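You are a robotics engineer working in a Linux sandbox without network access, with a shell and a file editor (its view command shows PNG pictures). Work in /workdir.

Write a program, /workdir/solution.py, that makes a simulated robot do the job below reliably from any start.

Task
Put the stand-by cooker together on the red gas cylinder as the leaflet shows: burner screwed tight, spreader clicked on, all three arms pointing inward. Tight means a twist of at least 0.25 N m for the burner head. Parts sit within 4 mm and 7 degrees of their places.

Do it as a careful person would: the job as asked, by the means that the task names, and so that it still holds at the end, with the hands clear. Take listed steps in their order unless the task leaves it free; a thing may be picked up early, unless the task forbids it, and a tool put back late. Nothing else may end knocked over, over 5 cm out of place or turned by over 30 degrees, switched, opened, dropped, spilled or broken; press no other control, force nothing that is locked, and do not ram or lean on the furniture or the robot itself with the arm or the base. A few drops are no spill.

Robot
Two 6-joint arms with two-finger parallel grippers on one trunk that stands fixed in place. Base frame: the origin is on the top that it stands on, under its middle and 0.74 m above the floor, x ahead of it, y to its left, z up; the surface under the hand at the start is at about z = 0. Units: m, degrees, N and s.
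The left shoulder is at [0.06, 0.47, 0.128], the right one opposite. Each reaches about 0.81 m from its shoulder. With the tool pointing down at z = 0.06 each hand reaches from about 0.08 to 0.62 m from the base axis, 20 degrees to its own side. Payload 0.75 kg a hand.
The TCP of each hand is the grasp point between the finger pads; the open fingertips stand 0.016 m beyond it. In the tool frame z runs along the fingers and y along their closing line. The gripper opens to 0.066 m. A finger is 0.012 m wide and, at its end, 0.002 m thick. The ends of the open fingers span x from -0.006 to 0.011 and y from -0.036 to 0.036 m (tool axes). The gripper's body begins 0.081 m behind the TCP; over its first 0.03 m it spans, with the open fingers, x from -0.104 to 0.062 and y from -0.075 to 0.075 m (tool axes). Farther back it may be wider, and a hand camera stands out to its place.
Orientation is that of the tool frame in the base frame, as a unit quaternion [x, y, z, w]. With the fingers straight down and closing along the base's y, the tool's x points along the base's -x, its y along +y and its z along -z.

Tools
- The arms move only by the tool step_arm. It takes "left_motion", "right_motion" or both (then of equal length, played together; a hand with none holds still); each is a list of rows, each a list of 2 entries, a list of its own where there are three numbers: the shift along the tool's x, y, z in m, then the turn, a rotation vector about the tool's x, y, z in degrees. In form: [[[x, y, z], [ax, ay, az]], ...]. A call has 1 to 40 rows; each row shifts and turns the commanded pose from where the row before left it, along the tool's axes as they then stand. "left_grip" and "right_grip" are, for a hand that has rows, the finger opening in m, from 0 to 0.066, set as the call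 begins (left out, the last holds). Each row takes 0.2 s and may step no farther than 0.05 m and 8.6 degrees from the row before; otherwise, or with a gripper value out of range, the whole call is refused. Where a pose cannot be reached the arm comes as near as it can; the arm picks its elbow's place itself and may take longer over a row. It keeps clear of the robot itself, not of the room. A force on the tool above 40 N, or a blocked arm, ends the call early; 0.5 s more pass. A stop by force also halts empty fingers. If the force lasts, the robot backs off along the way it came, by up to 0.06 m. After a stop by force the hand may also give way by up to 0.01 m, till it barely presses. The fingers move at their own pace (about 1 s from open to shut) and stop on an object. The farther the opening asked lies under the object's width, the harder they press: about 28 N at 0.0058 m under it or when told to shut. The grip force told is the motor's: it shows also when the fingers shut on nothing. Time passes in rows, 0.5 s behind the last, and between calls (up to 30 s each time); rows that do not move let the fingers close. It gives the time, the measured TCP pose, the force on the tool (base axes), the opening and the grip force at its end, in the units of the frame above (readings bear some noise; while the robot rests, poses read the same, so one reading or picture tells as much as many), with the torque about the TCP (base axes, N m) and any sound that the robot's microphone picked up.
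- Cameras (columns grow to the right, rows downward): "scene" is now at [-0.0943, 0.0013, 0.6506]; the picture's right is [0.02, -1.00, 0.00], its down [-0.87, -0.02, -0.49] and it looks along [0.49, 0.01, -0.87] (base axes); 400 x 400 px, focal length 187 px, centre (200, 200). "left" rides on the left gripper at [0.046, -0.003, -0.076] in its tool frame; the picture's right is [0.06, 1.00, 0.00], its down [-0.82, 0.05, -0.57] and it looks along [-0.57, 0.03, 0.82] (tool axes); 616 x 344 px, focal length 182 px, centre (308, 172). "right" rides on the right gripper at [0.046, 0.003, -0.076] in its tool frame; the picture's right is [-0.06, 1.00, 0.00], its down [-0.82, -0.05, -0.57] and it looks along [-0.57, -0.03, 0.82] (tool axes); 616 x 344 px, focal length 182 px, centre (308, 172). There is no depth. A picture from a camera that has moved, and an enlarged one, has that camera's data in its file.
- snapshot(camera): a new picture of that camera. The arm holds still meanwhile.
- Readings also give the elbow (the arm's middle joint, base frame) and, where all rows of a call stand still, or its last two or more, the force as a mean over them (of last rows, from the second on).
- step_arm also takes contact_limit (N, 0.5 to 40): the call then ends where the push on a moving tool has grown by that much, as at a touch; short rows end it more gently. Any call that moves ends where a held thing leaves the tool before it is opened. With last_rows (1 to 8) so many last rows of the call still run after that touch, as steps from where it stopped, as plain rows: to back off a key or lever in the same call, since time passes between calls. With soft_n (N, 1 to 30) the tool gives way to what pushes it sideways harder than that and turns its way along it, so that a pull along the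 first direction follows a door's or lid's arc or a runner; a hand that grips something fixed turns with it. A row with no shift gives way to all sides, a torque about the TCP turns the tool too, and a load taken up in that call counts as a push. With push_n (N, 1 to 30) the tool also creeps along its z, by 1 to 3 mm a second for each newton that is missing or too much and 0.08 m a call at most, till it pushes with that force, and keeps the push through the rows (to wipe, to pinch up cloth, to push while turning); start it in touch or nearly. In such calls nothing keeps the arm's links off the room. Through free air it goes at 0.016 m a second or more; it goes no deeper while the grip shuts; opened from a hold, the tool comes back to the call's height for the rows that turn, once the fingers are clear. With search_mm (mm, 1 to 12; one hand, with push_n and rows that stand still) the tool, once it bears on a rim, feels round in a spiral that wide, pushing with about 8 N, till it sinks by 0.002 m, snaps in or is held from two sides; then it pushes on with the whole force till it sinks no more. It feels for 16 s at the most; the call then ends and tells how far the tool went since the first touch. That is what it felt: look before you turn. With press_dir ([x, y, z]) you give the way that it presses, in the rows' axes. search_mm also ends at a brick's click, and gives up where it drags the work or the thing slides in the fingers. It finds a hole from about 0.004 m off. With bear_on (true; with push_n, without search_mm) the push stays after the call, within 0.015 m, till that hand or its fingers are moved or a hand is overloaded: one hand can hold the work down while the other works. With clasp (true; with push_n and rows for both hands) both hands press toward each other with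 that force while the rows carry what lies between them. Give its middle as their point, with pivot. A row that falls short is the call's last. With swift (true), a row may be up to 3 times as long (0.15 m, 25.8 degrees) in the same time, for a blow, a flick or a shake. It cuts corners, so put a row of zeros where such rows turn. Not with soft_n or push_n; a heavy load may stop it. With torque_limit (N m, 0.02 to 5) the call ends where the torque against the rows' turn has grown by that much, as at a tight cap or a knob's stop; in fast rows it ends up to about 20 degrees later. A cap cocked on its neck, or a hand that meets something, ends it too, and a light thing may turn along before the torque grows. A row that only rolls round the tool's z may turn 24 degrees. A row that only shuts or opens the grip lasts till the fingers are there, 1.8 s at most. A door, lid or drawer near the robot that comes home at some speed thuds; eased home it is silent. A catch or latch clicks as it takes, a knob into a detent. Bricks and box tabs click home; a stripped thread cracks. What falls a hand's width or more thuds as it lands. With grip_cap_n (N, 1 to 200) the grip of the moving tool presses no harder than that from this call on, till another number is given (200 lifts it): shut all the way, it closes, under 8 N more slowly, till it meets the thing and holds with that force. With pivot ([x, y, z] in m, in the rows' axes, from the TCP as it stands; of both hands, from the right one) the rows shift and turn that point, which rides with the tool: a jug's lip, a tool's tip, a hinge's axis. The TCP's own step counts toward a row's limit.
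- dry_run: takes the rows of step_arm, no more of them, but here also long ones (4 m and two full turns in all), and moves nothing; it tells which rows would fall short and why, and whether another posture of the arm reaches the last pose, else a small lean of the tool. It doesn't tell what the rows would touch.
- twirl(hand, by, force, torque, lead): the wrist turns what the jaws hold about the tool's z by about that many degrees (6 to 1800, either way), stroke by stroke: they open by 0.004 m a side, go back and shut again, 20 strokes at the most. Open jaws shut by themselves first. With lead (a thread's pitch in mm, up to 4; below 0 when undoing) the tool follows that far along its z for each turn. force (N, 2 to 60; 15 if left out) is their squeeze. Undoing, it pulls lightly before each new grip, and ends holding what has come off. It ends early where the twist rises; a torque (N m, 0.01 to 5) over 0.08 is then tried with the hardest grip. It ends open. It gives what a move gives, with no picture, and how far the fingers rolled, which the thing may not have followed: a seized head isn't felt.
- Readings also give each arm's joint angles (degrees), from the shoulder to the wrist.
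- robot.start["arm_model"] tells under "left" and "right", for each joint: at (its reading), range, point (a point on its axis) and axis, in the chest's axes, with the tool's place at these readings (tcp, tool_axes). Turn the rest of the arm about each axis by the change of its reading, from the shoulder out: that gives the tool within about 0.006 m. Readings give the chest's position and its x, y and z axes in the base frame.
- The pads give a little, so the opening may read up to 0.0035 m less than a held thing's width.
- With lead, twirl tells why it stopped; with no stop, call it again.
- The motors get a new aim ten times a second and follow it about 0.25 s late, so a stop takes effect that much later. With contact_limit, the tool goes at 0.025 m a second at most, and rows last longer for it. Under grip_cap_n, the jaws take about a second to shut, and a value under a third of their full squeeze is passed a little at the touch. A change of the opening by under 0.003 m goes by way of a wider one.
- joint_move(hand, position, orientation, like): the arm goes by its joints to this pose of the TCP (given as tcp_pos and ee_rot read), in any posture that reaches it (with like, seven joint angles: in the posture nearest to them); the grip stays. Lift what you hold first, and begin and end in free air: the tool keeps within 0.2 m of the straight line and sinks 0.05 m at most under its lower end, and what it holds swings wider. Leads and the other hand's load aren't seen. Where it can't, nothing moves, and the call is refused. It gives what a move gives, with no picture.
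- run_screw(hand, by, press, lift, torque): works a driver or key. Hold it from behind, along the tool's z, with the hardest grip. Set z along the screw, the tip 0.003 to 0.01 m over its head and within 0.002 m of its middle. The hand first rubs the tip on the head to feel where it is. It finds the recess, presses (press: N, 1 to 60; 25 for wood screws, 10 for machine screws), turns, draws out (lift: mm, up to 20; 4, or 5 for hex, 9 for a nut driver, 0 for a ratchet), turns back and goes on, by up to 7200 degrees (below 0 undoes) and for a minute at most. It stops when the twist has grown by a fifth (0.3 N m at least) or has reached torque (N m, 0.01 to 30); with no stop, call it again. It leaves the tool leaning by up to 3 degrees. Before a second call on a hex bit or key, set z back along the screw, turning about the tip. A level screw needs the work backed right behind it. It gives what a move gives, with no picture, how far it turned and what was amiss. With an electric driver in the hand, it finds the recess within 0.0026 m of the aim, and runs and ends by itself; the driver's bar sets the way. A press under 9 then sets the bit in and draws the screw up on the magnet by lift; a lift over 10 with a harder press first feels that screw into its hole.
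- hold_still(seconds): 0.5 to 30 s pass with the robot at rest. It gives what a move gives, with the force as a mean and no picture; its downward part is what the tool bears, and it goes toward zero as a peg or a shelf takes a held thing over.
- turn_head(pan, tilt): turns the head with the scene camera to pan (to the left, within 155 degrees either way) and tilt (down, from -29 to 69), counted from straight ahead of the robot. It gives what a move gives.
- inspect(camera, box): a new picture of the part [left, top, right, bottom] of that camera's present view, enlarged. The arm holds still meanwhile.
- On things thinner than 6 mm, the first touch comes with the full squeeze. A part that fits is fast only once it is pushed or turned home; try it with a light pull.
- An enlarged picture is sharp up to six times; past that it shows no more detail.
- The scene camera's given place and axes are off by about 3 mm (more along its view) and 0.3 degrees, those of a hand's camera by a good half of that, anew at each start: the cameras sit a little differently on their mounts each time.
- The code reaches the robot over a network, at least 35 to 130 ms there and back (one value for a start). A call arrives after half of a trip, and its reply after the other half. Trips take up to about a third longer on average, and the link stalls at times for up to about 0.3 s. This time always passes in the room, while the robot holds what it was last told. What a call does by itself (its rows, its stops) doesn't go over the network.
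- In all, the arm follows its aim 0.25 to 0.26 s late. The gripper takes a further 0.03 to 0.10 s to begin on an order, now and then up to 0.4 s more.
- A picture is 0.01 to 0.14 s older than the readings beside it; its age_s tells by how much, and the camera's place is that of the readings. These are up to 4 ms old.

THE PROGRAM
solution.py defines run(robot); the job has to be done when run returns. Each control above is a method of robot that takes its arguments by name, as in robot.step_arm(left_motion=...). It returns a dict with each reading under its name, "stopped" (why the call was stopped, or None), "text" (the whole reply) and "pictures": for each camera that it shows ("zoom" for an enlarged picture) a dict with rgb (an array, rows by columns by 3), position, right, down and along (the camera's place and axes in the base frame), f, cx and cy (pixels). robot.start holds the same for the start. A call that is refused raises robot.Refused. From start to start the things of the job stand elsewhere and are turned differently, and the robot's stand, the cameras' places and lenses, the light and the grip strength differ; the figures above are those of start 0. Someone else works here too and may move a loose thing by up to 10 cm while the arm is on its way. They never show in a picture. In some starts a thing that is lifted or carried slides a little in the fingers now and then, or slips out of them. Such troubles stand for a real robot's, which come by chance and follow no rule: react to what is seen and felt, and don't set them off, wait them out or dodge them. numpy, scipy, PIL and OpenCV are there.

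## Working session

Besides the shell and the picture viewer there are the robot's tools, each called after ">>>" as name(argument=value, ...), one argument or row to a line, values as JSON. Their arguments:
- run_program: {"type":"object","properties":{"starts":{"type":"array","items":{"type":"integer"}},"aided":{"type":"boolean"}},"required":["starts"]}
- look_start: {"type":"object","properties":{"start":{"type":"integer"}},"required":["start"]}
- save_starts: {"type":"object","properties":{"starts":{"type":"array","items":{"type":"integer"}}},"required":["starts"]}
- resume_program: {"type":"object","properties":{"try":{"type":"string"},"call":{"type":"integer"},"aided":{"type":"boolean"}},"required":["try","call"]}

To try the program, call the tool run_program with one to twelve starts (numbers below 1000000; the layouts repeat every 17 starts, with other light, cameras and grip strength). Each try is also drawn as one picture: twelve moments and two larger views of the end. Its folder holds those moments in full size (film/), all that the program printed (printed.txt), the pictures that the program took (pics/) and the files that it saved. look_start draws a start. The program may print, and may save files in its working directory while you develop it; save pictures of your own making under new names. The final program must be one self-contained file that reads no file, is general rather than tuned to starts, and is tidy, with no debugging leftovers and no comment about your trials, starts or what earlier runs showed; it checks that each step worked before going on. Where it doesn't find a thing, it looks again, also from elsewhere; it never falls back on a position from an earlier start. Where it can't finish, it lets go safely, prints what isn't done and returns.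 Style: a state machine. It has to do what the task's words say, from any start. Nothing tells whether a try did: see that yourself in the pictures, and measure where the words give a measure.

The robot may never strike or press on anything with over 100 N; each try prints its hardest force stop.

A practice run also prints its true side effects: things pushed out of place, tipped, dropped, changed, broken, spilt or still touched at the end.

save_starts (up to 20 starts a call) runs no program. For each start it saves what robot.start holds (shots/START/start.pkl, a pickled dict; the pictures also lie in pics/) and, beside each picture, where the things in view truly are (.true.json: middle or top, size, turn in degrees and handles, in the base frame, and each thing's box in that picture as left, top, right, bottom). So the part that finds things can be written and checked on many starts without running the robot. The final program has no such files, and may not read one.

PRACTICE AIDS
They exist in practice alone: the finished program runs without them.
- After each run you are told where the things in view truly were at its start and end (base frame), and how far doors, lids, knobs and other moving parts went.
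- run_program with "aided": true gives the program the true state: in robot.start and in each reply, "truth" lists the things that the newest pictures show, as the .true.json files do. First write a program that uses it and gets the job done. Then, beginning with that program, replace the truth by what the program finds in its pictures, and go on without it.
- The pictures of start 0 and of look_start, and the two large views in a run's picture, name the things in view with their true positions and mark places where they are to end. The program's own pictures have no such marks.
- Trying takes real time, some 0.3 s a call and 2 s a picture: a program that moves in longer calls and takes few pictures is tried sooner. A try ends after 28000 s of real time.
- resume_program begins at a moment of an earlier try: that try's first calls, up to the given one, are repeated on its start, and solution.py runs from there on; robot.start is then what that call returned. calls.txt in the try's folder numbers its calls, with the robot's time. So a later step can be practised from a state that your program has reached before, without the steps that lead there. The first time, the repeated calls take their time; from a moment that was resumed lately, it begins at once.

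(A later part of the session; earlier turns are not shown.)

View /tmp/g.png

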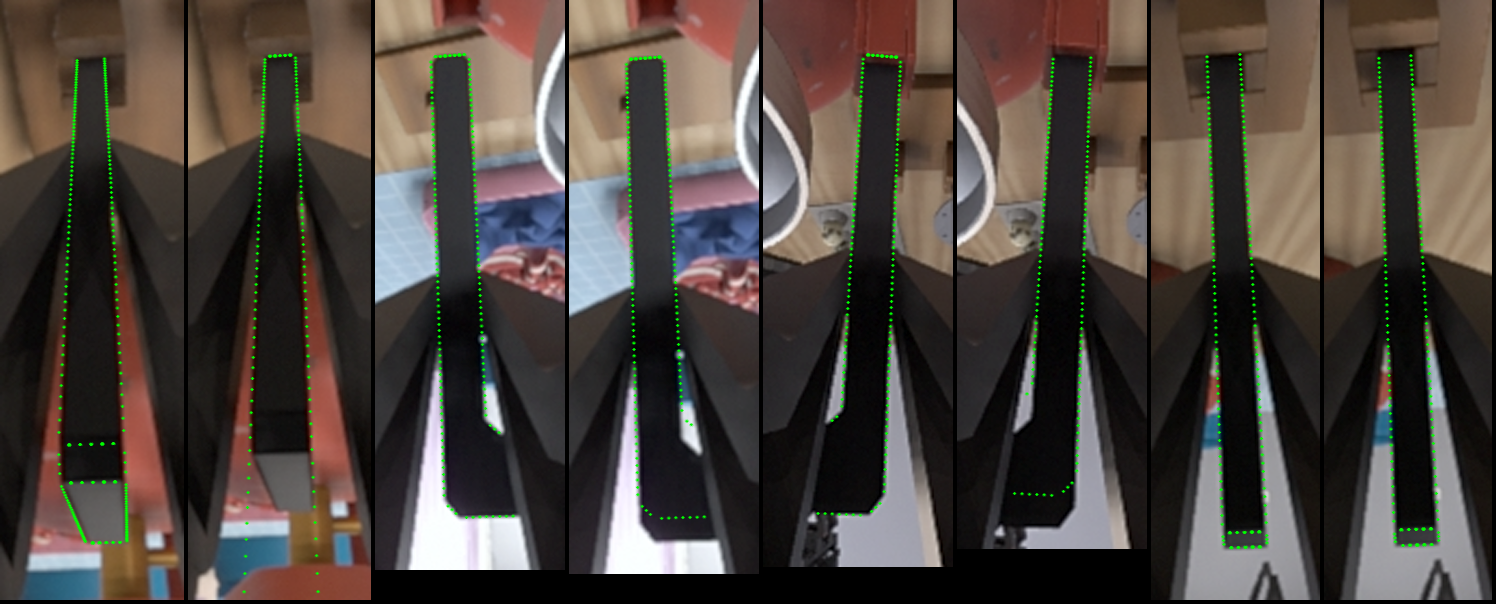

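```bash
cd /workdir/dev; ls; wc -l p*.py; cat build.sh
```

```text
all.py
base.py
build.sh
e1.py
e2.py
e3.py
e4.py
e5.py
ed.py
h0.py
lg.sh
mates.py
mont.py
old
p10_geom.py
p20_shape.py
p30_parts.py
p40_fit.py
p50_kin.py
p60_hand.py
p70_plan.py
p80_scene.py
p90_moves.py
p95_job.py
pm.py
snap.py
t1.py
t2.py
t_bias.py
t_det.py
t_det2.py
t_det3.py
t_det4.py
t_drop.py
t_h1.py
t_h2.py
t_h3.py
t_hole.py
t_leaf.py
t_leaf2.py
t_leaf3.py
t_leaf4.py
t_lie.py
t_mate.py
t_plan.py
t_rand.py
t_reach.py
t_s2.py
t_s3.py
t_slide.py
t_stat.py
t_tray.py
t_tray2.py
t_tune.py
t_tune2.py
t_tune3.py
tp.sh
util.py
vs.py
x0.py
x1.py
x2.py
x3.py
x4.py
x5.py
xlog.py
xres.py
    97 p10_geom.py
   174 p20_shape.py
    88 p30_parts.py
   323 p40_fit.py
    60 p50_kin.py
   266 p60_hand.py
    85 p70_plan.py
   421 p80_scene.py
   176 p90_moves.py
   459 p95_job.py
    13 pm.py
  2162 total
#!/bin/bash
cd /workdir; cat dev/p[0-9]*_*.py "$@" > solution.py; python3 -c "import ast;ast.parse(open('solution.py').read())"
```

```bash
cd /workdir/dev; cat p10_geom.py p20_shape.py p30_parts.py
```

```text
"""Puts the stand-by gas cooker together: wind shield, burner head, flame spreader, three arms.

The program is a state machine (see Job).  Parts and hands are located by fitting the outlines of
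their shapes to the edges in the pictures of the three cameras.  Lengths are in metres.
"""
import heapq
import itertools
import re
from collections import Counter, namedtuple

import cv2
import numpy as np
from scipy.optimize import least_squares
from scipy.spatial import ConvexHull
from scipy.spatial.transform import Rotation

MM = 0.001
DEG = np.pi / 180
UP = np.array([0.0, 0.0, 1.0])


# ---------------------------------------------------------------------------- poses

def pose(p=(0, 0, 0), rotvec=(0, 0, 0)):
    T = np.eye(4)
    T[:3, :3] = cv2.Rodrigues(np.array(rotvec, float))[0]
    T[:3, 3] = p
    return T


def shift(x=0.0, y=0.0, z=0.0):
    return pose((x, y, z))


def turn(axis, degrees):
    return pose(rotvec=np.eye(3)['xyz'.index(axis)] * degrees * DEG)


def inv(T):
    U = np.eye(4)
    U[:3, :3] = T[:3, :3].T
    U[:3, 3] = -T[:3, :3].T @ T[:3, 3]
    return U


def apply(T, points):
    return np.asarray(points) @ T[:3, :3].T + T[:3, 3]


def rotvec(T):
    return Rotation.from_matrix(T[:3, :3]).as_rotvec()


def unit(v):
    return v / (np.linalg.norm(v, axis=-1, keepdims=True) + 1e-12)


def dot(a, b):
    return (a * b).sum(-1)


def angle(a, b):
    return np.arccos(np.clip(dot(unit(a), unit(b)), -1, 1)) / DEG


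def heading(v):
    return np.arctan2(v[1], v[0]) / DEG


def wrap(degrees, period=360):
    return (degrees + period / 2) % period - period / 2


def aligning(a, b):
    """The least rotation that takes direction a to direction b."""
    axis = np.cross(a, b)
    if np.linalg.norm(axis) < 1e-9:
        axis = np.cross(a, [0.6, 0.8, 0.1])
    return pose(rotvec=unit(axis) * angle(a, b) * DEG)


def about(point, T):
    """The rotation T, made about a point."""
    return pose(point) @ T @ pose(-np.asarray(point))


def gap(A, B):
    """Distance and angle (degrees) between two poses."""
    return np.linalg.norm(A[:3, 3] - B[:3, 3]), np.linalg.norm(rotvec(inv(A) @ B)) / DEG


def between(A, B, share):
    T = A @ pose(rotvec=rotvec(inv(A) @ B) * share)
    T[:3, 3] = A[:3, 3] + share * (B[:3, 3] - A[:3, 3])
    return T


# ---------------------------------------------------------------------------- shapes

# The way in which the colour changes on stepping from the background onto a part.
ANY, RED, DARK, BRASS, GREY = (0, 0, 0), (0.8, -0.5, -0.3), (-0.6, -0.6, -0.6), (0.3, 0.4, -0.85), (-0.85, -0.1, 0.5)
# Hues, as the ranges of log(red / green) and log(green / blue).
GREY_HUE, BRASS_HUE = ((-0.2, 0.25), (-0.15, 0.19)), ((0.0, 0.5), (0.45, 2.0))


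class Shape:
    """A solid, kept as triangles (what it hides), sharp edges and turned faces (its outline) and blocks."""

    def __init__(self, hue=None):
        self.hue = hue
        self.triangles = np.zeros((0, 3, 3))
        self.edges = np.zeros((0, 17))  # point, tangent, two face normals, tone, convex, weight
        self.turned = []
        self.blocks = []

    def block(self, z0, z1, a=0.0, b=0.0, r=0.0, T=np.eye(4), wall=np.inf):
        """Adds room (mm) to keep out of: a box of half sides a and b, grown by r round its z; solid, or just a wall."""
        self.blocks.append((T @ shift(z=(z0 + z1) / 2 * MM), np.array([a, b, (z1 - z0) / 2]) * MM, r * MM, wall * MM))
        return self

    @property
    def corners(self):
        return self.triangles.reshape(-1, 3)

    @property
    def middle(self):
        return (self.corners.min(0) + self.corners.max(0)) / 2

    @property
    def skin(self):
        """Points spread over the solid's edges."""
        return self.edges[np.unique(np.round(self.edges[:, :3] / 0.012), axis=0, return_index=True)[1], :3]

    def add(self, other, T):
        """Adds another shape at a pose."""
        self.triangles = np.vstack([self.triangles, apply(T, other.triangles)])
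        e = other.edges
        self._add_edges(T, e[:, :3], e[:, 3:6], e[:, 6:9], e[:, 9:12], e[:, 12:15], e[:, 15:16], e[:, 16:])
        self.turned += [(T @ place, *rest) for place, *rest in other.turned]
        self.blocks += [(T @ place, *rest) for place, *rest in other.blocks]
        return self

    def _add_edges(self, T, points, tangents, n1, n2, tone, convex, weight):
        R, rows = T[:3, :3].T, np.ones((len(points), 1))
        self.edges = np.vstack([self.edges, np.hstack([
            apply(T, points), rows * tangents @ R, rows * n1 @ R, rows * n2 @ R,
            rows * tone, rows * convex, rows * weight])])

    def _add_line(self, T, a, b, n1, n2, tone, convex, weight, step):
        count = max(1, round(np.linalg.norm(b - a) / (step * MM)))
        s = (np.arange(count)[:, None] + 1) / (count + 1)
        self._add_edges(T, a + s * (b - a), unit(b - a), n1, n2, tone, convex, weight)

    def _add_quads(self, T, a, b, c, d):
        quads = apply(T, np.stack([a, b, c, d], -2).reshape(-1, 4, 3))
        self.triangles = np.vstack([self.triangles, quads[:, [0, 1, 2]], quads[:, [0, 2, 3]]])

    def lathe(self, profile, tone, T=np.eye(4), step=1.5, weight=1.0, sides=24):
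        """Adds a turned solid.  The profile (radius, height in mm) has the solid on its left."""
        profile = np.array(profile, float) * MM
        along = unit(np.diff(profile, axis=0))
        normals = along[:, ::-1] * [1, -1]

        def swept(rz, phi):
            return np.stack([rz[0] * np.cos(phi), rz[0] * np.sin(phi), rz[1] + 0 * phi], -1)

        rings = np.array([swept(p, np.linspace(0, 2 * np.pi, sides + 1)) for p in profile])
        self._add_quads(T, rings[:-1, :-1], rings[:-1, 1:], rings[1:, 1:], rings[1:, :-1])
        first, last = normals.copy(), normals.copy()
        for i in range(1, len(profile) - 1):
            if angle(normals[i - 1], normals[i]) < 25:
                last[i - 1] = first[i] = unit(normals[i - 1] + normals[i])
                continue
            phi = np.linspace(0, 2 * np.pi, max(20, int(2 * np.pi * profile[i, 0] / (step * MM))), endpoint=False)
            self._add_edges(T, swept(profile[i], phi), swept((1, 0), phi + np.pi / 2), swept(normals[i - 1], phi),
                            swept(normals[i], phi), tone, along[i] @ normals[i - 1] < 0, weight)
        samples = []
        for i in range(len(along)):
            count = max(1, round(np.linalg.norm(profile[i + 1] - profile[i]) / (0.05 * step * MM)))
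            s = (np.arange(count)[:, None] + 0.5) / count
            samples.append(np.hstack([profile[i] * (1 - s) + profile[i + 1] * s, first[i] * (1 - s) + last[i] * s]))
        self.turned.append((T, np.vstack(samples), tone, weight, step * MM))
        return self

    def prism(self, polygon, z0, z1, tone, T=np.eye(4), step=1.5, weight=1.0, caps=(0, 1), lid=None):
        """Adds a polygon (mm; solid on its left, seen whole from its first corner) drawn out along z.

        caps tells which ends have edges; a lid (a second polygon) makes the far end a ring."""
        low, high = (np.c_[polygon, np.full(len(polygon), z)] * MM for z in (z0, z1))
        low2, high2 = np.roll(low, -1, 0), np.roll(high, -1, 0)
        self._add_quads(T, low, low2, high2, high)
        if lid is None:
            for ring, ring2 in ((low, low2), (high, high2)):
                self._add_quads(T, ring, ring2, 0 * ring + ring[0], 0 * ring + ring[0])
        elif len(lid):
            inner = np.c_[lid, np.full(len(lid), z1)] * MM
            self._add_quads(T, high, high2, np.roll(inner, -1, 0), inner)
        along = unit(low2 - low)
        normals = np.cross(along, UP)

        for i in range(len(polygon)):
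            if angle(normals[i - 1], normals[i]) > 25:
                self._add_line(T, low[i], high[i], normals[i - 1], normals[i], tone, along[i] @ normals[i - 1] < 0, weight, step)
            if 0 in caps:
                self._add_line(T, low[i], low2[i], normals[i], -UP, tone, True, weight, step)
            if 1 in caps:
                self._add_line(T, high[i], high2[i], normals[i], UP, tone, True, weight, step)
        return self

    def hull(self, corners, tone, step=1.5, weight=1.0):
        """Adds the convex solid round some corners (mm)."""
        hull = ConvexHull(np.array(corners, float) * MM)
        self.triangles = np.vstack([self.triangles, hull.points[hull.simplices]])
        for i, neighbours in enumerate(hull.neighbors):
            for k, j in enumerate(neighbours):
                n1, n2 = hull.equations[[i, j], :3]
                if i < j and angle(n1, n2) > 25 and weight:
                    a, b = hull.points[np.delete(hull.simplices[i], k)]
                    self._add_line(np.eye(4), a, b, n1, n2, tone, True, weight, step)
        return self

    def outline(self, eye):
        """The edges that face an eye: points, normals of their sight planes, tones and weights."""
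        points, tangents, n1, n2, tones = (self.edges[:, k:k + 3] for k in range(0, 15, 3))
        convex, sight = self.edges[:, 15] > 0, unit(eye - points)
        front1, front2 = dot(n1, sight) > 0, dot(n2, sight) > 0
        planes = unit(np.cross(tangents, sight))
        planes *= np.where(dot(planes, n1 + n2) < 0, -1, 1)[:, None]
        rim = front1 != front2
        rows = [np.hstack([points, planes, tones * rim[:, None], self.edges[:, 16:] * np.where(rim, 1, 0.6)[:, None]])
                [np.where(convex, front1 | front2, front1 & front2)]]
        for T, samples, tone, weight, step in self.turned:
            x, y, z = apply(inv(T), eye)
            r, h, nr, nz = samples.T
            cos = (nr * r + nz * (h - z)) / (np.maximum(nr, 1e-9) * np.hypot(x, y) + 1e-12)
            r, h, nr, nz, cos = np.vstack([samples.T, cos])[:, (np.abs(cos) < 1) & (nr > 0.01)]
            half = np.arccos(cos)
            strides = np.sqrt(np.diff(r) ** 2 + np.diff(h) ** 2 + (np.diff(half) * r[1:]) ** 2)
            spaced = np.nonzero(np.diff(np.round(np.cumsum(np.minimum(strides / step, 1)))))[0]
            r, h, nr, nz, half = (values[spaced] for values in (r, h, nr, nz, half))
            for side in (-1, 1):
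                phi = np.arctan2(y, x) + side * half
                c, s, ones = np.cos(phi), np.sin(phi), np.ones((len(phi), 1))
                rows.append(np.hstack([apply(T, np.c_[r * c, r * s, h]), unit(np.c_[nr * c, nr * s, nz]) @ T[:3, :3].T,
                                       ones * tone, ones * weight]))
        rows = np.vstack(rows)
        return rows[rows[:, 9] > 0]


def rectangle(a, b):
    return [(-a, -b), (a, -b), (a, b), (-a, b)]


def hidden(points, triangles, margin=2 * MM):
    """Which points lie behind a triangle; both are in the frame of a camera."""
    triangles = triangles[triangles[:, :, 2].min(1) > 0.005]
    flat = (triangles[:, :, :2] / triangles[:, :, 2:]).astype(np.float32)
    spots = (points[:, :2] / points[:, 2:]).astype(np.float32)
    low, high = flat.min(1), flat.max(1)
    i, j = np.nonzero((spots[:, :1] >= low[:, 0]) & (spots[:, :1] <= high[:, 0])
                      & (spots[:, 1:] >= low[:, 1]) & (spots[:, 1:] <= high[:, 1]))
    arms = flat[j] - spots[i, None]
    areas = arms[:, [1, 2, 0], 0] * arms[:, [2, 0, 1], 1] - arms[:, [1, 2, 0], 1] * arms[:, [2, 0, 1], 0]
    total = areas.sum(1, keepdims=True)
    shares = areas / np.where(np.abs(total) < 1e-12, np.nan, total)
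    covers = (shares > -1e-4).all(1) & (dot(shares, 1 / triangles[j, :, 2]) * (points[i, 2] - margin) > 1)
    result = np.zeros(len(points), bool)
    result[i[covers]] = True
    return result


def make_cylinder():
    body = [(56, 14.4), (68, 17.8), (77.5, 22.1), (85.8, 25.9), (89.6, 33.1), (91, 42), (90.7, 85), (88.9, 96.4),
            (84.4, 104.5), (77.5, 111.4), (68.2, 117.5), (55.9, 121.6), (41.4, 124.9), (24, 126.8), (0, 127.5)]
    s = Shape().lathe(body, RED, step=2.5, weight=0.5, sides=32)
    s.lathe([(12, 126), (12, 158), (0, 158)], ANY, sides=12).lathe([(4.6, 158), (4.3, 178), (0, 178)], ANY, sides=8)
    return s.block(0, 102, r=90).block(0, 115, r=78).block(0, 126, r=56).block(0, 154, r=58).block(0, 178, r=12)


def make_socket():
    s = Shape().prism(rectangle(8.2, 7), 116, 158, RED, caps=(1,), lid=rectangle(5.5, 4.5)).block(100, 158, 8, 7)
    return s.prism(rectangle(5.5, 4.5)[::-1], 157, 158, ANY, caps=(1,), lid=(), weight=1.5)


def make_shield():
    profile = [(6, 0), (28.5, 0), (56, 19), (56, 33), (54, 33), (54, 20), (28, 2), (6, 2), (6, 0)]
    return Shape(GREY_HUE).lathe(profile, GREY, step=2.5, sides=32).block(0, 12, r=42).block(10, 33, r=56, wall=4)


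def make_head():
    profile = [(0, 1.5), (4.8, 1.5), (6.6, 0), (9.7, 0), (9.7, 25), (26, 37), (26, 57), (4, 57), (4, 63), (0, 63)]
    return Shape(GREY_HUE).lathe(profile, GREY).block(0, 63, r=4).block(0, 30, r=12).block(30, 57, r=24)


def make_spreader():
    s = Shape(BRASS_HUE).lathe([(0, 7), (4.5, 7), (4.5, 0), (20.4, 0), (20.4, 8.7)], BRASS, weight=0.5).block(0, 12, r=22)
    return s.lathe([(0, 8.7), (21.9, 8.7), (21.9, 11.6), (0, 11.6)], BRASS)


def make_arm():
    """A pot support arm: its foot at the origin, its bar along x."""
    profile = [(5, 94.5), (12.5, 101.3), (42, 106), (42, 115), (-1.7, 115), (-5, 111.7), (-5, 0), (5, 0)]
    s = Shape(GREY_HUE).prism(profile, -4, 4, DARK, turn('x', 90))
    heights, across = s.edges[:, 2], np.abs(s.edges[:, 4]) > 0.9
    ends = (heights < 0.1 * MM) | across & (heights > 0.11)
    s.edges = np.repeat(s.edges, np.where(ends, 4, 1), 0)  # the short ends alone tell how far it has slid
    return s.block(0, 115, 5, 4).block(103, 115, 23.5, 4, T=shift(18.5 * MM))


def make_holder():
    T = shift(14 * MM)
    s = Shape().prism(rectangle(45.7, 85.7), 0, 12, ANY, T, step=4, weight=0.5).block(0, 12, 45, 85, T=T)
    for y in (-55, 0, 55):
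        T = shift(y=y * MM)
        s.prism(rectangle(11, 10), 12, 51, ANY, T, step=2.5, weight=0.5, caps=(1,), lid=rectangle(5.5, 4.5))
        s.block(0, 51, 11, 10, T=T)
    return s


def make_leaflet():
    """The leaflet's printed face, leaning back from its foot; other leaflets may stand to its right."""
    T = turn('y', 30)
    return Shape().prism(rectangle(0.5, 210), 0, 300, ANY, T, step=8).block(0, 303, 100, 470, T=T @ shift(0.1, -0.25))


def make_tray():
    ways = [(np.cos(a), np.sin(a)) for a in (np.arange(16) + 0.5) * np.pi / 8]
    corners = [(np.sign(c) * 80 + r * c, np.sign(s) * 175 + r * s, z) for c, s in ways for r, z in ((15, 0), (25, 40))]
    return Shape().hull(corners, RED, step=8).block(0, 38, 80, 175, 21)


def make_stand():
    """The robot's own fixed parts: the head's pole and the arms' bases."""
    s = Shape().block(0, 700, r=30).block(0, 70, r=50)
    for y in (-0.47, 0.47):
        s.block(0, 150, r=60, T=shift(0.06, y)).block(0, 20, r=95, T=shift(0.06, y))
    return s


def make_fingers(width):
    s = Shape()
    tip = [(-2.2, 0.3, 1.3, 16.5), (7.9, 0.3, 1.3, 16.5), (19.4, 2.8, 21.4, -37), (-18.4, 3.9, 21.4, -37)]
    root = [(20, 4, 26, -36), (-19, 4, 23, -37), (27, 5, 29, -42), (27, 5, 29, -52), (-26, 5, 29, -52), (20, 6, 27, -72), (-20, 6, 27, -72)]
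    for side, (corners, weight) in itertools.product((-1, 1), ((tip, 1), (root, 0))):
        s.hull([(x, side * (y + width / 2 / MM), z) for x, *ys, z in corners for y in ys], DARK, 1.0, weight)
    s.edges = s.edges[s.edges[:, 2] > -30 * MM]
    return s


def hand_balls(width):
    """Balls (x, y, z, radius) in the tool's frame that take in the fingers, the gripper and its cameras."""
    levels = [(16, -3, 8, 2), (3, -7, 11, 6), (-10, -10, 14, 11), (-23, -14, 17, 16), (-37, -19, 20, 23), (-50, -26, 27, 29), (-68, -20, 20, 27)]
    fingers = [(x, side * (width / 2 / MM + y), z, 0) for z, x0, x1, thick in levels
               for x in (x0, (x0 + x1) / 2, x1) for y in (thick / 6, thick) for side in (-1, 1)]
    rail = [(0, y, -92, 21) for y in range(-60, 61, 20)]
    cameras = [(50, 0, -84, 14), (30, 0, -88, 10), (-80, -12, -120, 25), (-80, 12, -120, 25), (-45, 0, -130, 22)]
    return np.array(fingers + rail + cameras + [(0, 0, z, 36) for z in (-120, -145, -170, -200)]) * MM
```

```bash
cd /workdir/dev; cat p40_fit.py p50_kin.py
```

```text
# ---------------------------------------------------------------------------- fitting shapes to pictures

class Body:
    """Something with an uncertain pose T in the frame of its parent; doubt is in mm and degrees."""

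    def __init__(self, shape, T, doubt=None, parent=None):
        self.shape, self.parent = shape, parent
        self.expect(T, doubt)

    def expect(self, T, doubt=None):
        self.T, self.prior = T.copy(), T.copy()
        self.doubt = None
        if doubt is not None:
            shifts, turns = (np.maximum(np.ones(3) * d, 1e-3) for d in doubt)
            self.doubt = np.r_[shifts * MM, turns * DEG]
        return self

    def place(self, T, parent=...):
        """Puts the body at a pose in the base frame, if told so with a new parent."""
        if parent is not ...:
            self.parent = parent
        self.expect(T if self.parent is None else inv(self.parent.world) @ T)

    @property
    def world(self):
        return self.T if self.parent is None else self.parent.world @ self.T

    @property
    def chain(self):
        return [self] + ([] if self.parent is None else self.parent.chain)

    @property
    def surprise(self):
        """The pose's departure from the expected one, in standard deviations."""
        D = inv(self.prior) @ self.T
        return np.r_[D[:3, 3], rotvec(D)] / self.doubt


def camera_pose(picture):
    T = pose(picture['position'])
    T[:3, :3] = Rotation.from_matrix(np.stack([picture[k] for k in ('right', 'down', 'along')], 1)).as_matrix()
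    return T


def sample(image, pixels):
    """The image's values at pixel positions of any shape."""
    flat = (pixels.reshape(-1, 2) - 0.5).astype(np.float32)
    padded = np.vstack([flat, np.zeros((-len(flat) % 256, 2), np.float32)]).reshape(-1, 256, 2)
    values = cv2.remap(image, padded, None, cv2.INTER_LINEAR, borderMode=cv2.BORDER_CONSTANT)
    return values.reshape(len(padded) * 256, -1)[:len(flat)].reshape(pixels.shape[:-1] + (-1,))


class View:
    """A picture, and the body that carried its camera."""

    def __init__(self, picture, carrier, mount):
        self.rgb, self.f = picture['rgb'], picture['f']
        self.centre = np.array([picture['cx'], picture['cy']])
        self.size = np.array(self.rgb.shape[1::-1])
        self.carrier, self.mount = carrier, mount
        self._slopes, self._tints = {}, {}

    @property
    def camera(self):
        return self.carrier.world @ self.mount

    def reduced(self, scale):
        rgb = cv2.resize(self.rgb, None, fx=scale, fy=scale, interpolation=cv2.INTER_AREA)
        cx, cy = self.centre * scale
        return View(dict(rgb=rgb, f=self.f * scale, cx=cx, cy=cy), self.carrier, self.mount)

    def pixels(self, local):
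        return self.centre + self.f * local[..., :2] / np.maximum(local[..., 2:], 1e-3)

    def project(self, points):
        return self.pixels(apply(inv(self.camera), points))

    def holds(self, pixels, border=3):
        return ((pixels > border) & (pixels < self.size - border)).all(-1)

    def on_plane(self, pixels, height):
        """Where the sight lines through pixels meet a level plane."""
        C = self.camera
        rays = np.concatenate([(pixels - self.centre) / self.f, np.ones_like(pixels[..., :1])], -1) @ C[:3, :3].T
        return C[:3, 3] + rays * (height - C[2, 3]) / np.minimum(rays[..., 2:], -1e-3)

    def contrast(self, pixels, normals, tones, blur=1.0):
        """How clear an edge with these normals is at these pixels: (0 to 1, steepness)."""
        if blur not in self._slopes:
            smooth = cv2.GaussianBlur(self.rgb.astype(np.float32), (0, 0), blur)
            self._slopes[blur] = (cv2.Sobel(smooth, -1, 1, 0, scale=blur / 8), cv2.Sobel(smooth, -1, 0, 1, scale=blur / 8),
                                  cv2.GaussianBlur(smooth.mean(2), (0, 0), 2 * blur))
        gx, gy, light = (sample(image, pixels) for image in self._slopes[blur])
        nx, ny = normals[..., :1].astype(np.float32), normals[..., 1:].astype(np.float32)
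        across = gx * nx + gy * ny
        steep = np.sqrt(dot(across, across))
        along = gx * ny - gy * nx
        clear = np.maximum(steep - 1.5 * np.sqrt(dot(along, along)) - 0.4, 0) / (light[..., 0] + 30)
        agrees = np.clip(1 - 2 * dot(across, tones.astype(np.float32)) / (steep + 1e-6), 0.3, 1)
        return agrees * clear / (clear + 0.03), steep

    def outline(self, body, others=(), border=-40):
        """The rows of a body's outline that this camera sees, with other bodies in the way."""
        to_camera = inv(self.camera)
        rows = body.shape.outline(apply(inv(body.world), self.camera[:3, 3]))
        local = apply(to_camera @ body.world, rows[:, :3])
        seen = (local[:, 2] > 0.01) & self.holds(self.pixels(local), border)
        for other in {body, *others}:
            if other.shape is not None and seen.any():
                seen[seen] = ~hidden(local[seen], apply(to_camera @ other.world, other.shape.triangles))
        return rows[seen]

    def bared(self, body, others):
        """The share of a body's outline that other bodies don't hide."""
        return len(self.outline(body, others)) / max(len(self.outline(body)), 1)

    def marks(self, T, rows):
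        """Pixels, pixel normals and depths of outline rows when their body is at T."""
        T = inv(self.camera) @ T
        local = apply(T, rows[:, :3])
        return self.pixels(local), unit((rows[:, 3:6] @ T[:3, :3].T)[:, :2]), local[:, 2]

    def edges_near(self, pixels, normals, tones, reach):
        """Up to four edges across each mark: their offsets along its normal and their clearness."""
        stride = max(1.0, reach / 12)
        offsets = np.arange(-np.ceil(reach / stride) - 1, np.ceil(reach / stride) + 2) * stride
        clear, steep = self.contrast(pixels[:, None] + offsets[:, None] * normals[:, None], normals[:, None],
                                     tones[:, None], 1.0 if stride < 1.6 else 2.0)
        before, here, after = steep[:, :-2], steep[:, 1:-1], steep[:, 2:]
        clear = clear[:, 1:-1] * (here > before) * (here >= after) * self.holds(pixels)[:, None]
        dark = (tones == DARK).all(1)
        if dark.any():  # a dark part's edge has grey on its inner side, which a shadow's edge has not
            within = pixels[dark, None] + (offsets[1:-1, None] - 2 - stride) * normals[dark, None]
            clear[dark] *= 0.15 + 0.85 * sample(self.tint(GREY_HUE), within)[..., 0]
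        peaks = offsets[1:-1] + stride * np.clip((after - before) / (2 * (2 * here - before - after) + 1e-6), -1, 1)
        best = np.argsort(-clear * np.exp(-(peaks / reach) ** 2), axis=1)[:, :4]
        return np.take_along_axis(peaks, best, 1), np.take_along_axis(clear, best, 1)

    def match(self, body, others=(), enough=50):
        """The share of a body's visible outline that lies on edges; too few marks count for less."""
        rows = self.outline(body, others)
        pixels, normals, depth = self.marks(body.world, rows)
        weights = rows[:, 9] * self.holds(pixels)
        if weights.sum() < 5:
            return 0.0
        width = np.hypot(0.9, 0.5 * MM * self.f / depth)[:, None]
        offsets, clear = self.edges_near(pixels, normals, rows[:, 6:9], max(3.0, 2 * width.max()))
        return (np.minimum(2 * clear, 1) * np.exp(-0.5 * (offsets / width) ** 2)).max(1) @ weights / max(weights.sum(), enough)

    def tint(self, hue):
        """How well each pixel has a hue."""
        if hue not in self._tints:
            red, green, blue = np.moveaxis(np.log(cv2.GaussianBlur(self.rgb, (0, 0), 1).astype(np.float32) + 8), 2, 0)
            self._tints[hue] = np.prod([np.clip(0.5 + np.minimum(value - low, high - value) / 0.12, 0, 1)
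                                        for value, (low, high) in zip((red - green, green - blue), hue)], axis=0)
        return self._tints[hue]

    def cover(self, body, nearer_than=np.inf):
        """The pixels that a body covers."""
        mask, local = np.zeros(self.rgb.shape[:2], np.uint8), apply(inv(self.camera) @ body.world, body.shape.triangles)
        depths = local[:, :, 2]
        for triangle in self.pixels(local[(depths.min(1) > 0.005) & (depths.max(1) < nearer_than)]).astype(np.int32):
            cv2.fillConvexPoly(mask, triangle, 1)
        return mask

    def likeness(self, body, others=()):
        """The match of a body's outline, weighed by how its hue stands out from what is round it."""
        match = self.match(body, others)
        if not body.shape.hue or not match:
            return match
        depth = apply(inv(self.camera) @ body.world, body.shape.middle)[2]
        inside = self.cover(body)
        away = cv2.distanceTransform(1 - inside, cv2.DIST_L2, 3) * depth / self.f
        outside = (away > 2 * MM) & (away < 10 * MM)
        for other in others:
            inside = inside & (1 - self.cover(other, depth))
            outside = outside & (1 - self.cover(other))
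        tint = self.tint(body.shape.hue)
        within, without = ((tint * mask).sum() / (mask.sum() + 20) for mask in (inside, outside))
        return match * (0.5 + 0.7 * min(within / 0.75, 1) - 0.4 * without)


def fit(sightings, others=(), spreads=(4, 2, 1, 0.5), trust=1.0):
    """Moves the uncertain bodies and camera carriers till outlines lie on edges.

    sightings are (view, body) pairs; spreads tell, round by round, how far off (mm) an edge may be."""
    free = list(dict.fromkeys(b for view, body in sightings for b in body.chain + view.carrier.chain if b.doubt is not None))
    others = [*others, *(body for _, body in sightings)]
    for spread in spreads:
        found = []
        for view, body in sightings:
            rows = view.outline(body, others)
            if len(rows) < 5:
                continue
            pixels, normals, depth = view.marks(body.world, rows)
            scale = MM * view.f / depth
            width = np.hypot(0.8, spread * scale)
            offsets, clear = view.edges_near(pixels, normals, rows[:, 6:9], max(3.0, 2.5 * np.median(width)))
            found.append((view, body, rows, normals, dot(pixels, normals)[:, None] + offsets, clear, width, np.hypot(1.0, 0.3 * scale)))
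        for _ in range(4):
            doubts = np.concatenate([b.doubt for b in free])
            H, g = np.diag(doubts ** -2.0), -np.concatenate([b.surprise for b in free]) / doubts
            for view, body, rows, normals, targets, clear, width, noise in found:
                C, points = view.camera, apply(body.world, rows[:, :3])
                local = apply(inv(C), points)
                misses = targets - dot(view.pixels(local), normals)[:, None]
                votes = clear * np.exp(-0.5 * (misses / width[:, None]) ** 2)
                votes /= votes.sum(1, keepdims=True) + 0.2
                slope = np.c_[normals, -dot(normals, local[:, :2]) / local[:, 2]] * view.f / local[:, 2:] @ C[:3, :3].T
                J = np.zeros((len(rows), len(g)))
                for k, b in enumerate(free):
                    sign = (b in body.chain) - (b in view.carrier.chain)
                    if sign:
                        W = b.world
                        J[:, 6 * k:6 * k + 6] = sign * np.c_[slope @ W[:3, :3], np.cross(points - W[:3, 3], slope) @ W[:3, :3]]
                weights = trust * rows[:, 9] / (noise * np.maximum(noise, width))
                H += J.T @ (J * (weights * votes.sum(1))[:, None])
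                g += J.T @ (weights * dot(votes, misses))
            step = np.linalg.solve(H, g).reshape(-1, 6)
            for b, d in zip(free, step):
                b.T = b.T @ pose(d[:3], d[3:])


# ---------------------------------------------------------------------------- searching in pictures

class Sieve:
    """A reduced picture's edges, sorted by their direction, for trying an outline at very many poses."""

    WAYS = 16

    def __init__(self, view, pixels_apart):
        self.view, self.maps = view.reduced(min(1.0, 2.0 / pixels_apart)), {}

    def _map(self, tone):
        if tone not in self.maps:
            pixels = np.moveaxis(np.indices(self.view.size), 0, -1) + 0.5
            ways = np.arange(self.WAYS) * 2 * np.pi / self.WAYS
            clear = np.array([self.view.contrast(pixels, np.array([np.cos(a), np.sin(a)]), np.array(tone))[0] for a in ways])
            clutter = cv2.GaussianBlur(clear.mean(0), (0, 0), 4)
            self.maps[tone] = np.pad(clear - clutter, ((0, 0), (1, 1), (1, 1)))
        return self.maps[tone]

    def scores(self, T, rows, shifts, marks=80):
        """How well outline rows lie on edges when their body, at T, is shifted by each of some shifts."""
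        rows = rows[np.linspace(0, len(rows) - 1, min(marks, len(rows))).astype(int)]
        to_camera = inv(self.view.camera)
        normals = self.view.marks(T, rows)[1]
        ways = np.round(np.arctan2(normals[:, 1], normals[:, 0]) / (2 * np.pi) * self.WAYS).astype(int) % self.WAYS
        points, shifts = apply(to_camera @ T, rows[:, :3]), shifts @ to_camera[:3, :3].T
        scale = self.view.f / np.maximum(points[:, 2:] + shifts[:, 2], 0.01)
        u, v = (np.clip((points[:, k, None] + shifts[:, k]) * scale + self.view.centre[k] + 1, 0, self.view.size[k] + 1).astype(int)
                for k in (0, 1))
        return sum(row[9] * self._map(tuple(row[6:9]))[ways[i], u[i], v[i]] for i, row in enumerate(rows)) / rows[:, 9].sum()


def leaders(scores, places, apart, count):
    """Indices of the best scores whose places lie apart."""
    chosen, scores = [], np.array(scores)
    while len(chosen) < count and scores.max() > 0:
        chosen.append(scores.argmax())
        scores[np.linalg.norm(places - places[chosen[-1]], axis=1) < apart] = 0
    return chosen


def grid(*ranges):
    """All combinations of values within +-reach at a step, for (reach, step) pairs."""
    values = [np.arange(-round(reach / step), round(reach / step) + 1) * step for reach, step in ranges]
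    return np.stack(np.meshgrid(*values), -1).reshape(-1, len(ranges))


def sweep(view, shape, poses, shifts, step, doubt, others=(), count=6, level=False):
    """Tries a shape at some poses, each shifted by each of the shifts (a step apart).

    Gives the best few as (likeness, fitted body), the best first.  With level, the doubt's mm are along the base's axes."""
    local = apply(inv(view.camera) @ pose(apply(poses[0], shape.middle)), shifts)
    wide = np.ptp(shifts, axis=0).max() > 0.2
    if wide:
        seen = (local[:, 2] > 0.02) & view.holds(view.pixels(local), -10)
        shifts, local = shifts[seen], local[seen]
    if not len(shifts):
        return []
    depth = max(np.median(local[:, 2]), 0.06)
    sieve = Sieve(view, step * view.f / depth)
    scores = np.zeros((len(poses), len(shifts)))
    cells = np.unique(np.round(wide * (shifts - shifts.mean(0)) / (0.4 * depth)), axis=0, return_inverse=True)[1].ravel()
    for cell in range(cells.max() + 1):
        middle = shifts[cells == cell].mean(0)
        for k, T in enumerate(poses):
            rows = view.outline(Body(shape, pose(middle) @ T), () if wide else others, -400 if wide else -40)
            if len(rows) > 10:
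                scores[k, cells == cell] = sieve.scores(pose(middle) @ T, rows, shifts[cells == cell] - middle)
    if shape.hue and wide:
        tint = cv2.GaussianBlur(sieve.view.tint(shape.hue), (0, 0), 0.01 * sieve.view.f / depth)
        scores *= 0.4 + sample(tint, sieve.view.pixels(local))[:, 0]
    k, i = np.unravel_index(np.argsort(-scores, axis=None)[:4000], scores.shape)
    marks = np.array([apply(T, shape.middle + np.diag(shape.corners.max(0) - shape.middle)) for T in poses])[k] + shifts[i, None]
    results = []
    for j in leaders(scores[k, i], marks.reshape(len(k), -1), 5 * step, count):
        T = pose(shifts[i[j]]) @ poses[k[j]]
        body = Body(shape, T, (np.sqrt(np.square(doubt[0]) @ T[:3, :3] ** 2), doubt[1]) if level else doubt)
        fit([(view, body)], others, (0.7 * step / MM, 0.4 * step / MM, 0.2 * step / MM))
        results.append((view.likeness(body, others), body))
    return sorted(results, key=lambda result: -result[0])


def orient(view, body, others=(), reach=8.0):
    """Finds how a hand's camera is truly turned, to within reach degrees, from a body that it sees."""
    hand, C, rows = view.carrier, view.camera, view.outline(body, others)
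    if len(rows) < 20:
        return 0.0
    sight = C @ aligning(UP, apply(inv(C) @ body.world, rows[:, :3].mean(0)))
    swings = grid((reach, 0.8), (reach, 0.8), (0.6 * reach, 1.6))
    turned = [sight @ pose(rotvec=swing * DEG) @ inv(sight) for swing in swings]
    sieve = Sieve(view, 0.8 * DEG * view.f)
    scores = [sieve.scores(T @ body.world, rows, np.zeros((1, 3)))[0] for T in turned]
    start, doubt, body.doubt, results = hand.T, body.doubt, None, []
    for i in leaders(scores, swings * [1, 1, 0.5], 1.6, 4):
        hand.T = inv(turned[i]) @ start
        fit([(view, body)], others, (5, 3, 2, 1.5, 1, 0.5))
        results.append((view.match(body, others), hand.T))
    body.doubt = doubt
    score, hand.T = max(results, key=lambda result: result[0], default=(0.0, start))
    return score
# ---------------------------------------------------------------------------- arm kinematics

def turns(axis, degrees):
    """Rotation matrices about one axis for an array of angles."""
    c, s = np.cos(np.asarray(degrees) * DEG), np.sin(np.asarray(degrees) * DEG)
    k = 'xyz'.index(axis)
    i, j = (k + 1) % 3, (k + 2) % 3
    R = np.zeros(c.shape + (3, 3))
    R[..., k, k], R[..., i, i], R[..., j, j], R[..., j, i], R[..., i, j] = 1, c, c, s, -s
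    return R


def downward(yaw=0.0, lean=0.0):
    """Fingers down, the camera's back toward the heading yaw; a lean swings the fingertips that way."""
    return turn('z', yaw) @ turn('y', 180 - lean)


class Linkage:
    """One arm's six joints (degrees): waist, shoulder, elbow, forearm roll, wrist pitch, wrist roll."""

    def __init__(self, model, chest):
        points = np.array(model['point'])
        self.limits = np.array(model['range'])[[0, 1, 3, 4, 5, 6]]
        self.shoulder = points[1] + chest
        self.side = np.sign(model['axis'][0][2])
        upper = points[3] - points[1]
        self.upper, self.fore = np.linalg.norm(upper), np.linalg.norm(points[5] - points[3])
        self.tool = np.linalg.norm(model['tcp'] - points[5])
        self.crook = angle(upper, UP) * np.sign(model['at'][1] + 11) - model['at'][1]

    def links(self, q):
        """Elbow, wrist and tool pose for joint angles (or for rows of them)."""
        q = np.moveaxis(np.asarray(q, float), -1, 0)
        waist = turns('z', self.side * q[0])
        elbow = self.shoulder + (waist @ turns('y', q[1] + self.crook))[..., 2] * self.upper
        forearm = waist @ turns('y', q[1] + q[2] - 90)
        wrist = elbow + forearm[..., 0] * self.fore
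        T = np.zeros(q[0].shape + (4, 4))
        T[..., :3, :3] = forearm @ turns('x', self.side * q[3]) @ turns('y', q[4]) @ turns('x', self.side * q[5]) @ turns('y', 90)
        T[..., :3, 3], T[..., 3, 3] = wrist + T[..., :3, 2] * self.tool, 1
        return elbow, wrist, T

    def forward(self, q):
        return self.links(q)[2]

    def inverse(self, T):
        """Joint angles (elbow up, wrist bent down) for tool poses; out of reach, the elbow gets under its limit."""
        d = T[..., :3, 3] - T[..., :3, 2] * self.tool - self.shoulder
        out, far = np.hypot(d[..., 0], d[..., 1]), np.linalg.norm(d, axis=-1)
        cos = (far ** 2 - self.upper ** 2 - self.fore ** 2) / (2 * self.upper * self.fore)
        bend = np.arccos(np.clip(cos, -1, 1))
        waist = np.arctan2(d[..., 1], d[..., 0]) / DEG
        shoulder = (np.arctan2(out, d[..., 2]) - np.arctan2(self.fore * np.sin(bend), self.upper + self.fore * np.cos(bend))) / DEG - self.crook
        elbow = bend / DEG + self.crook
        W = np.swapaxes(turns('z', waist) @ turns('y', shoulder + elbow - 90), -1, -2) @ T[..., :3, :3] @ turns('y', -90)
        return np.stack([self.side * waist, shoulder, elbow - 1000 * np.maximum(cos - 1, 0),
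                         self.side * np.arctan2(W[..., 1, 0], -W[..., 2, 0]) / DEG, np.arccos(np.clip(W[..., 0, 0], -1, 1)) / DEG,
                         self.side * np.arctan2(W[..., 0, 1], W[..., 0, 2]) / DEG], -1)
```

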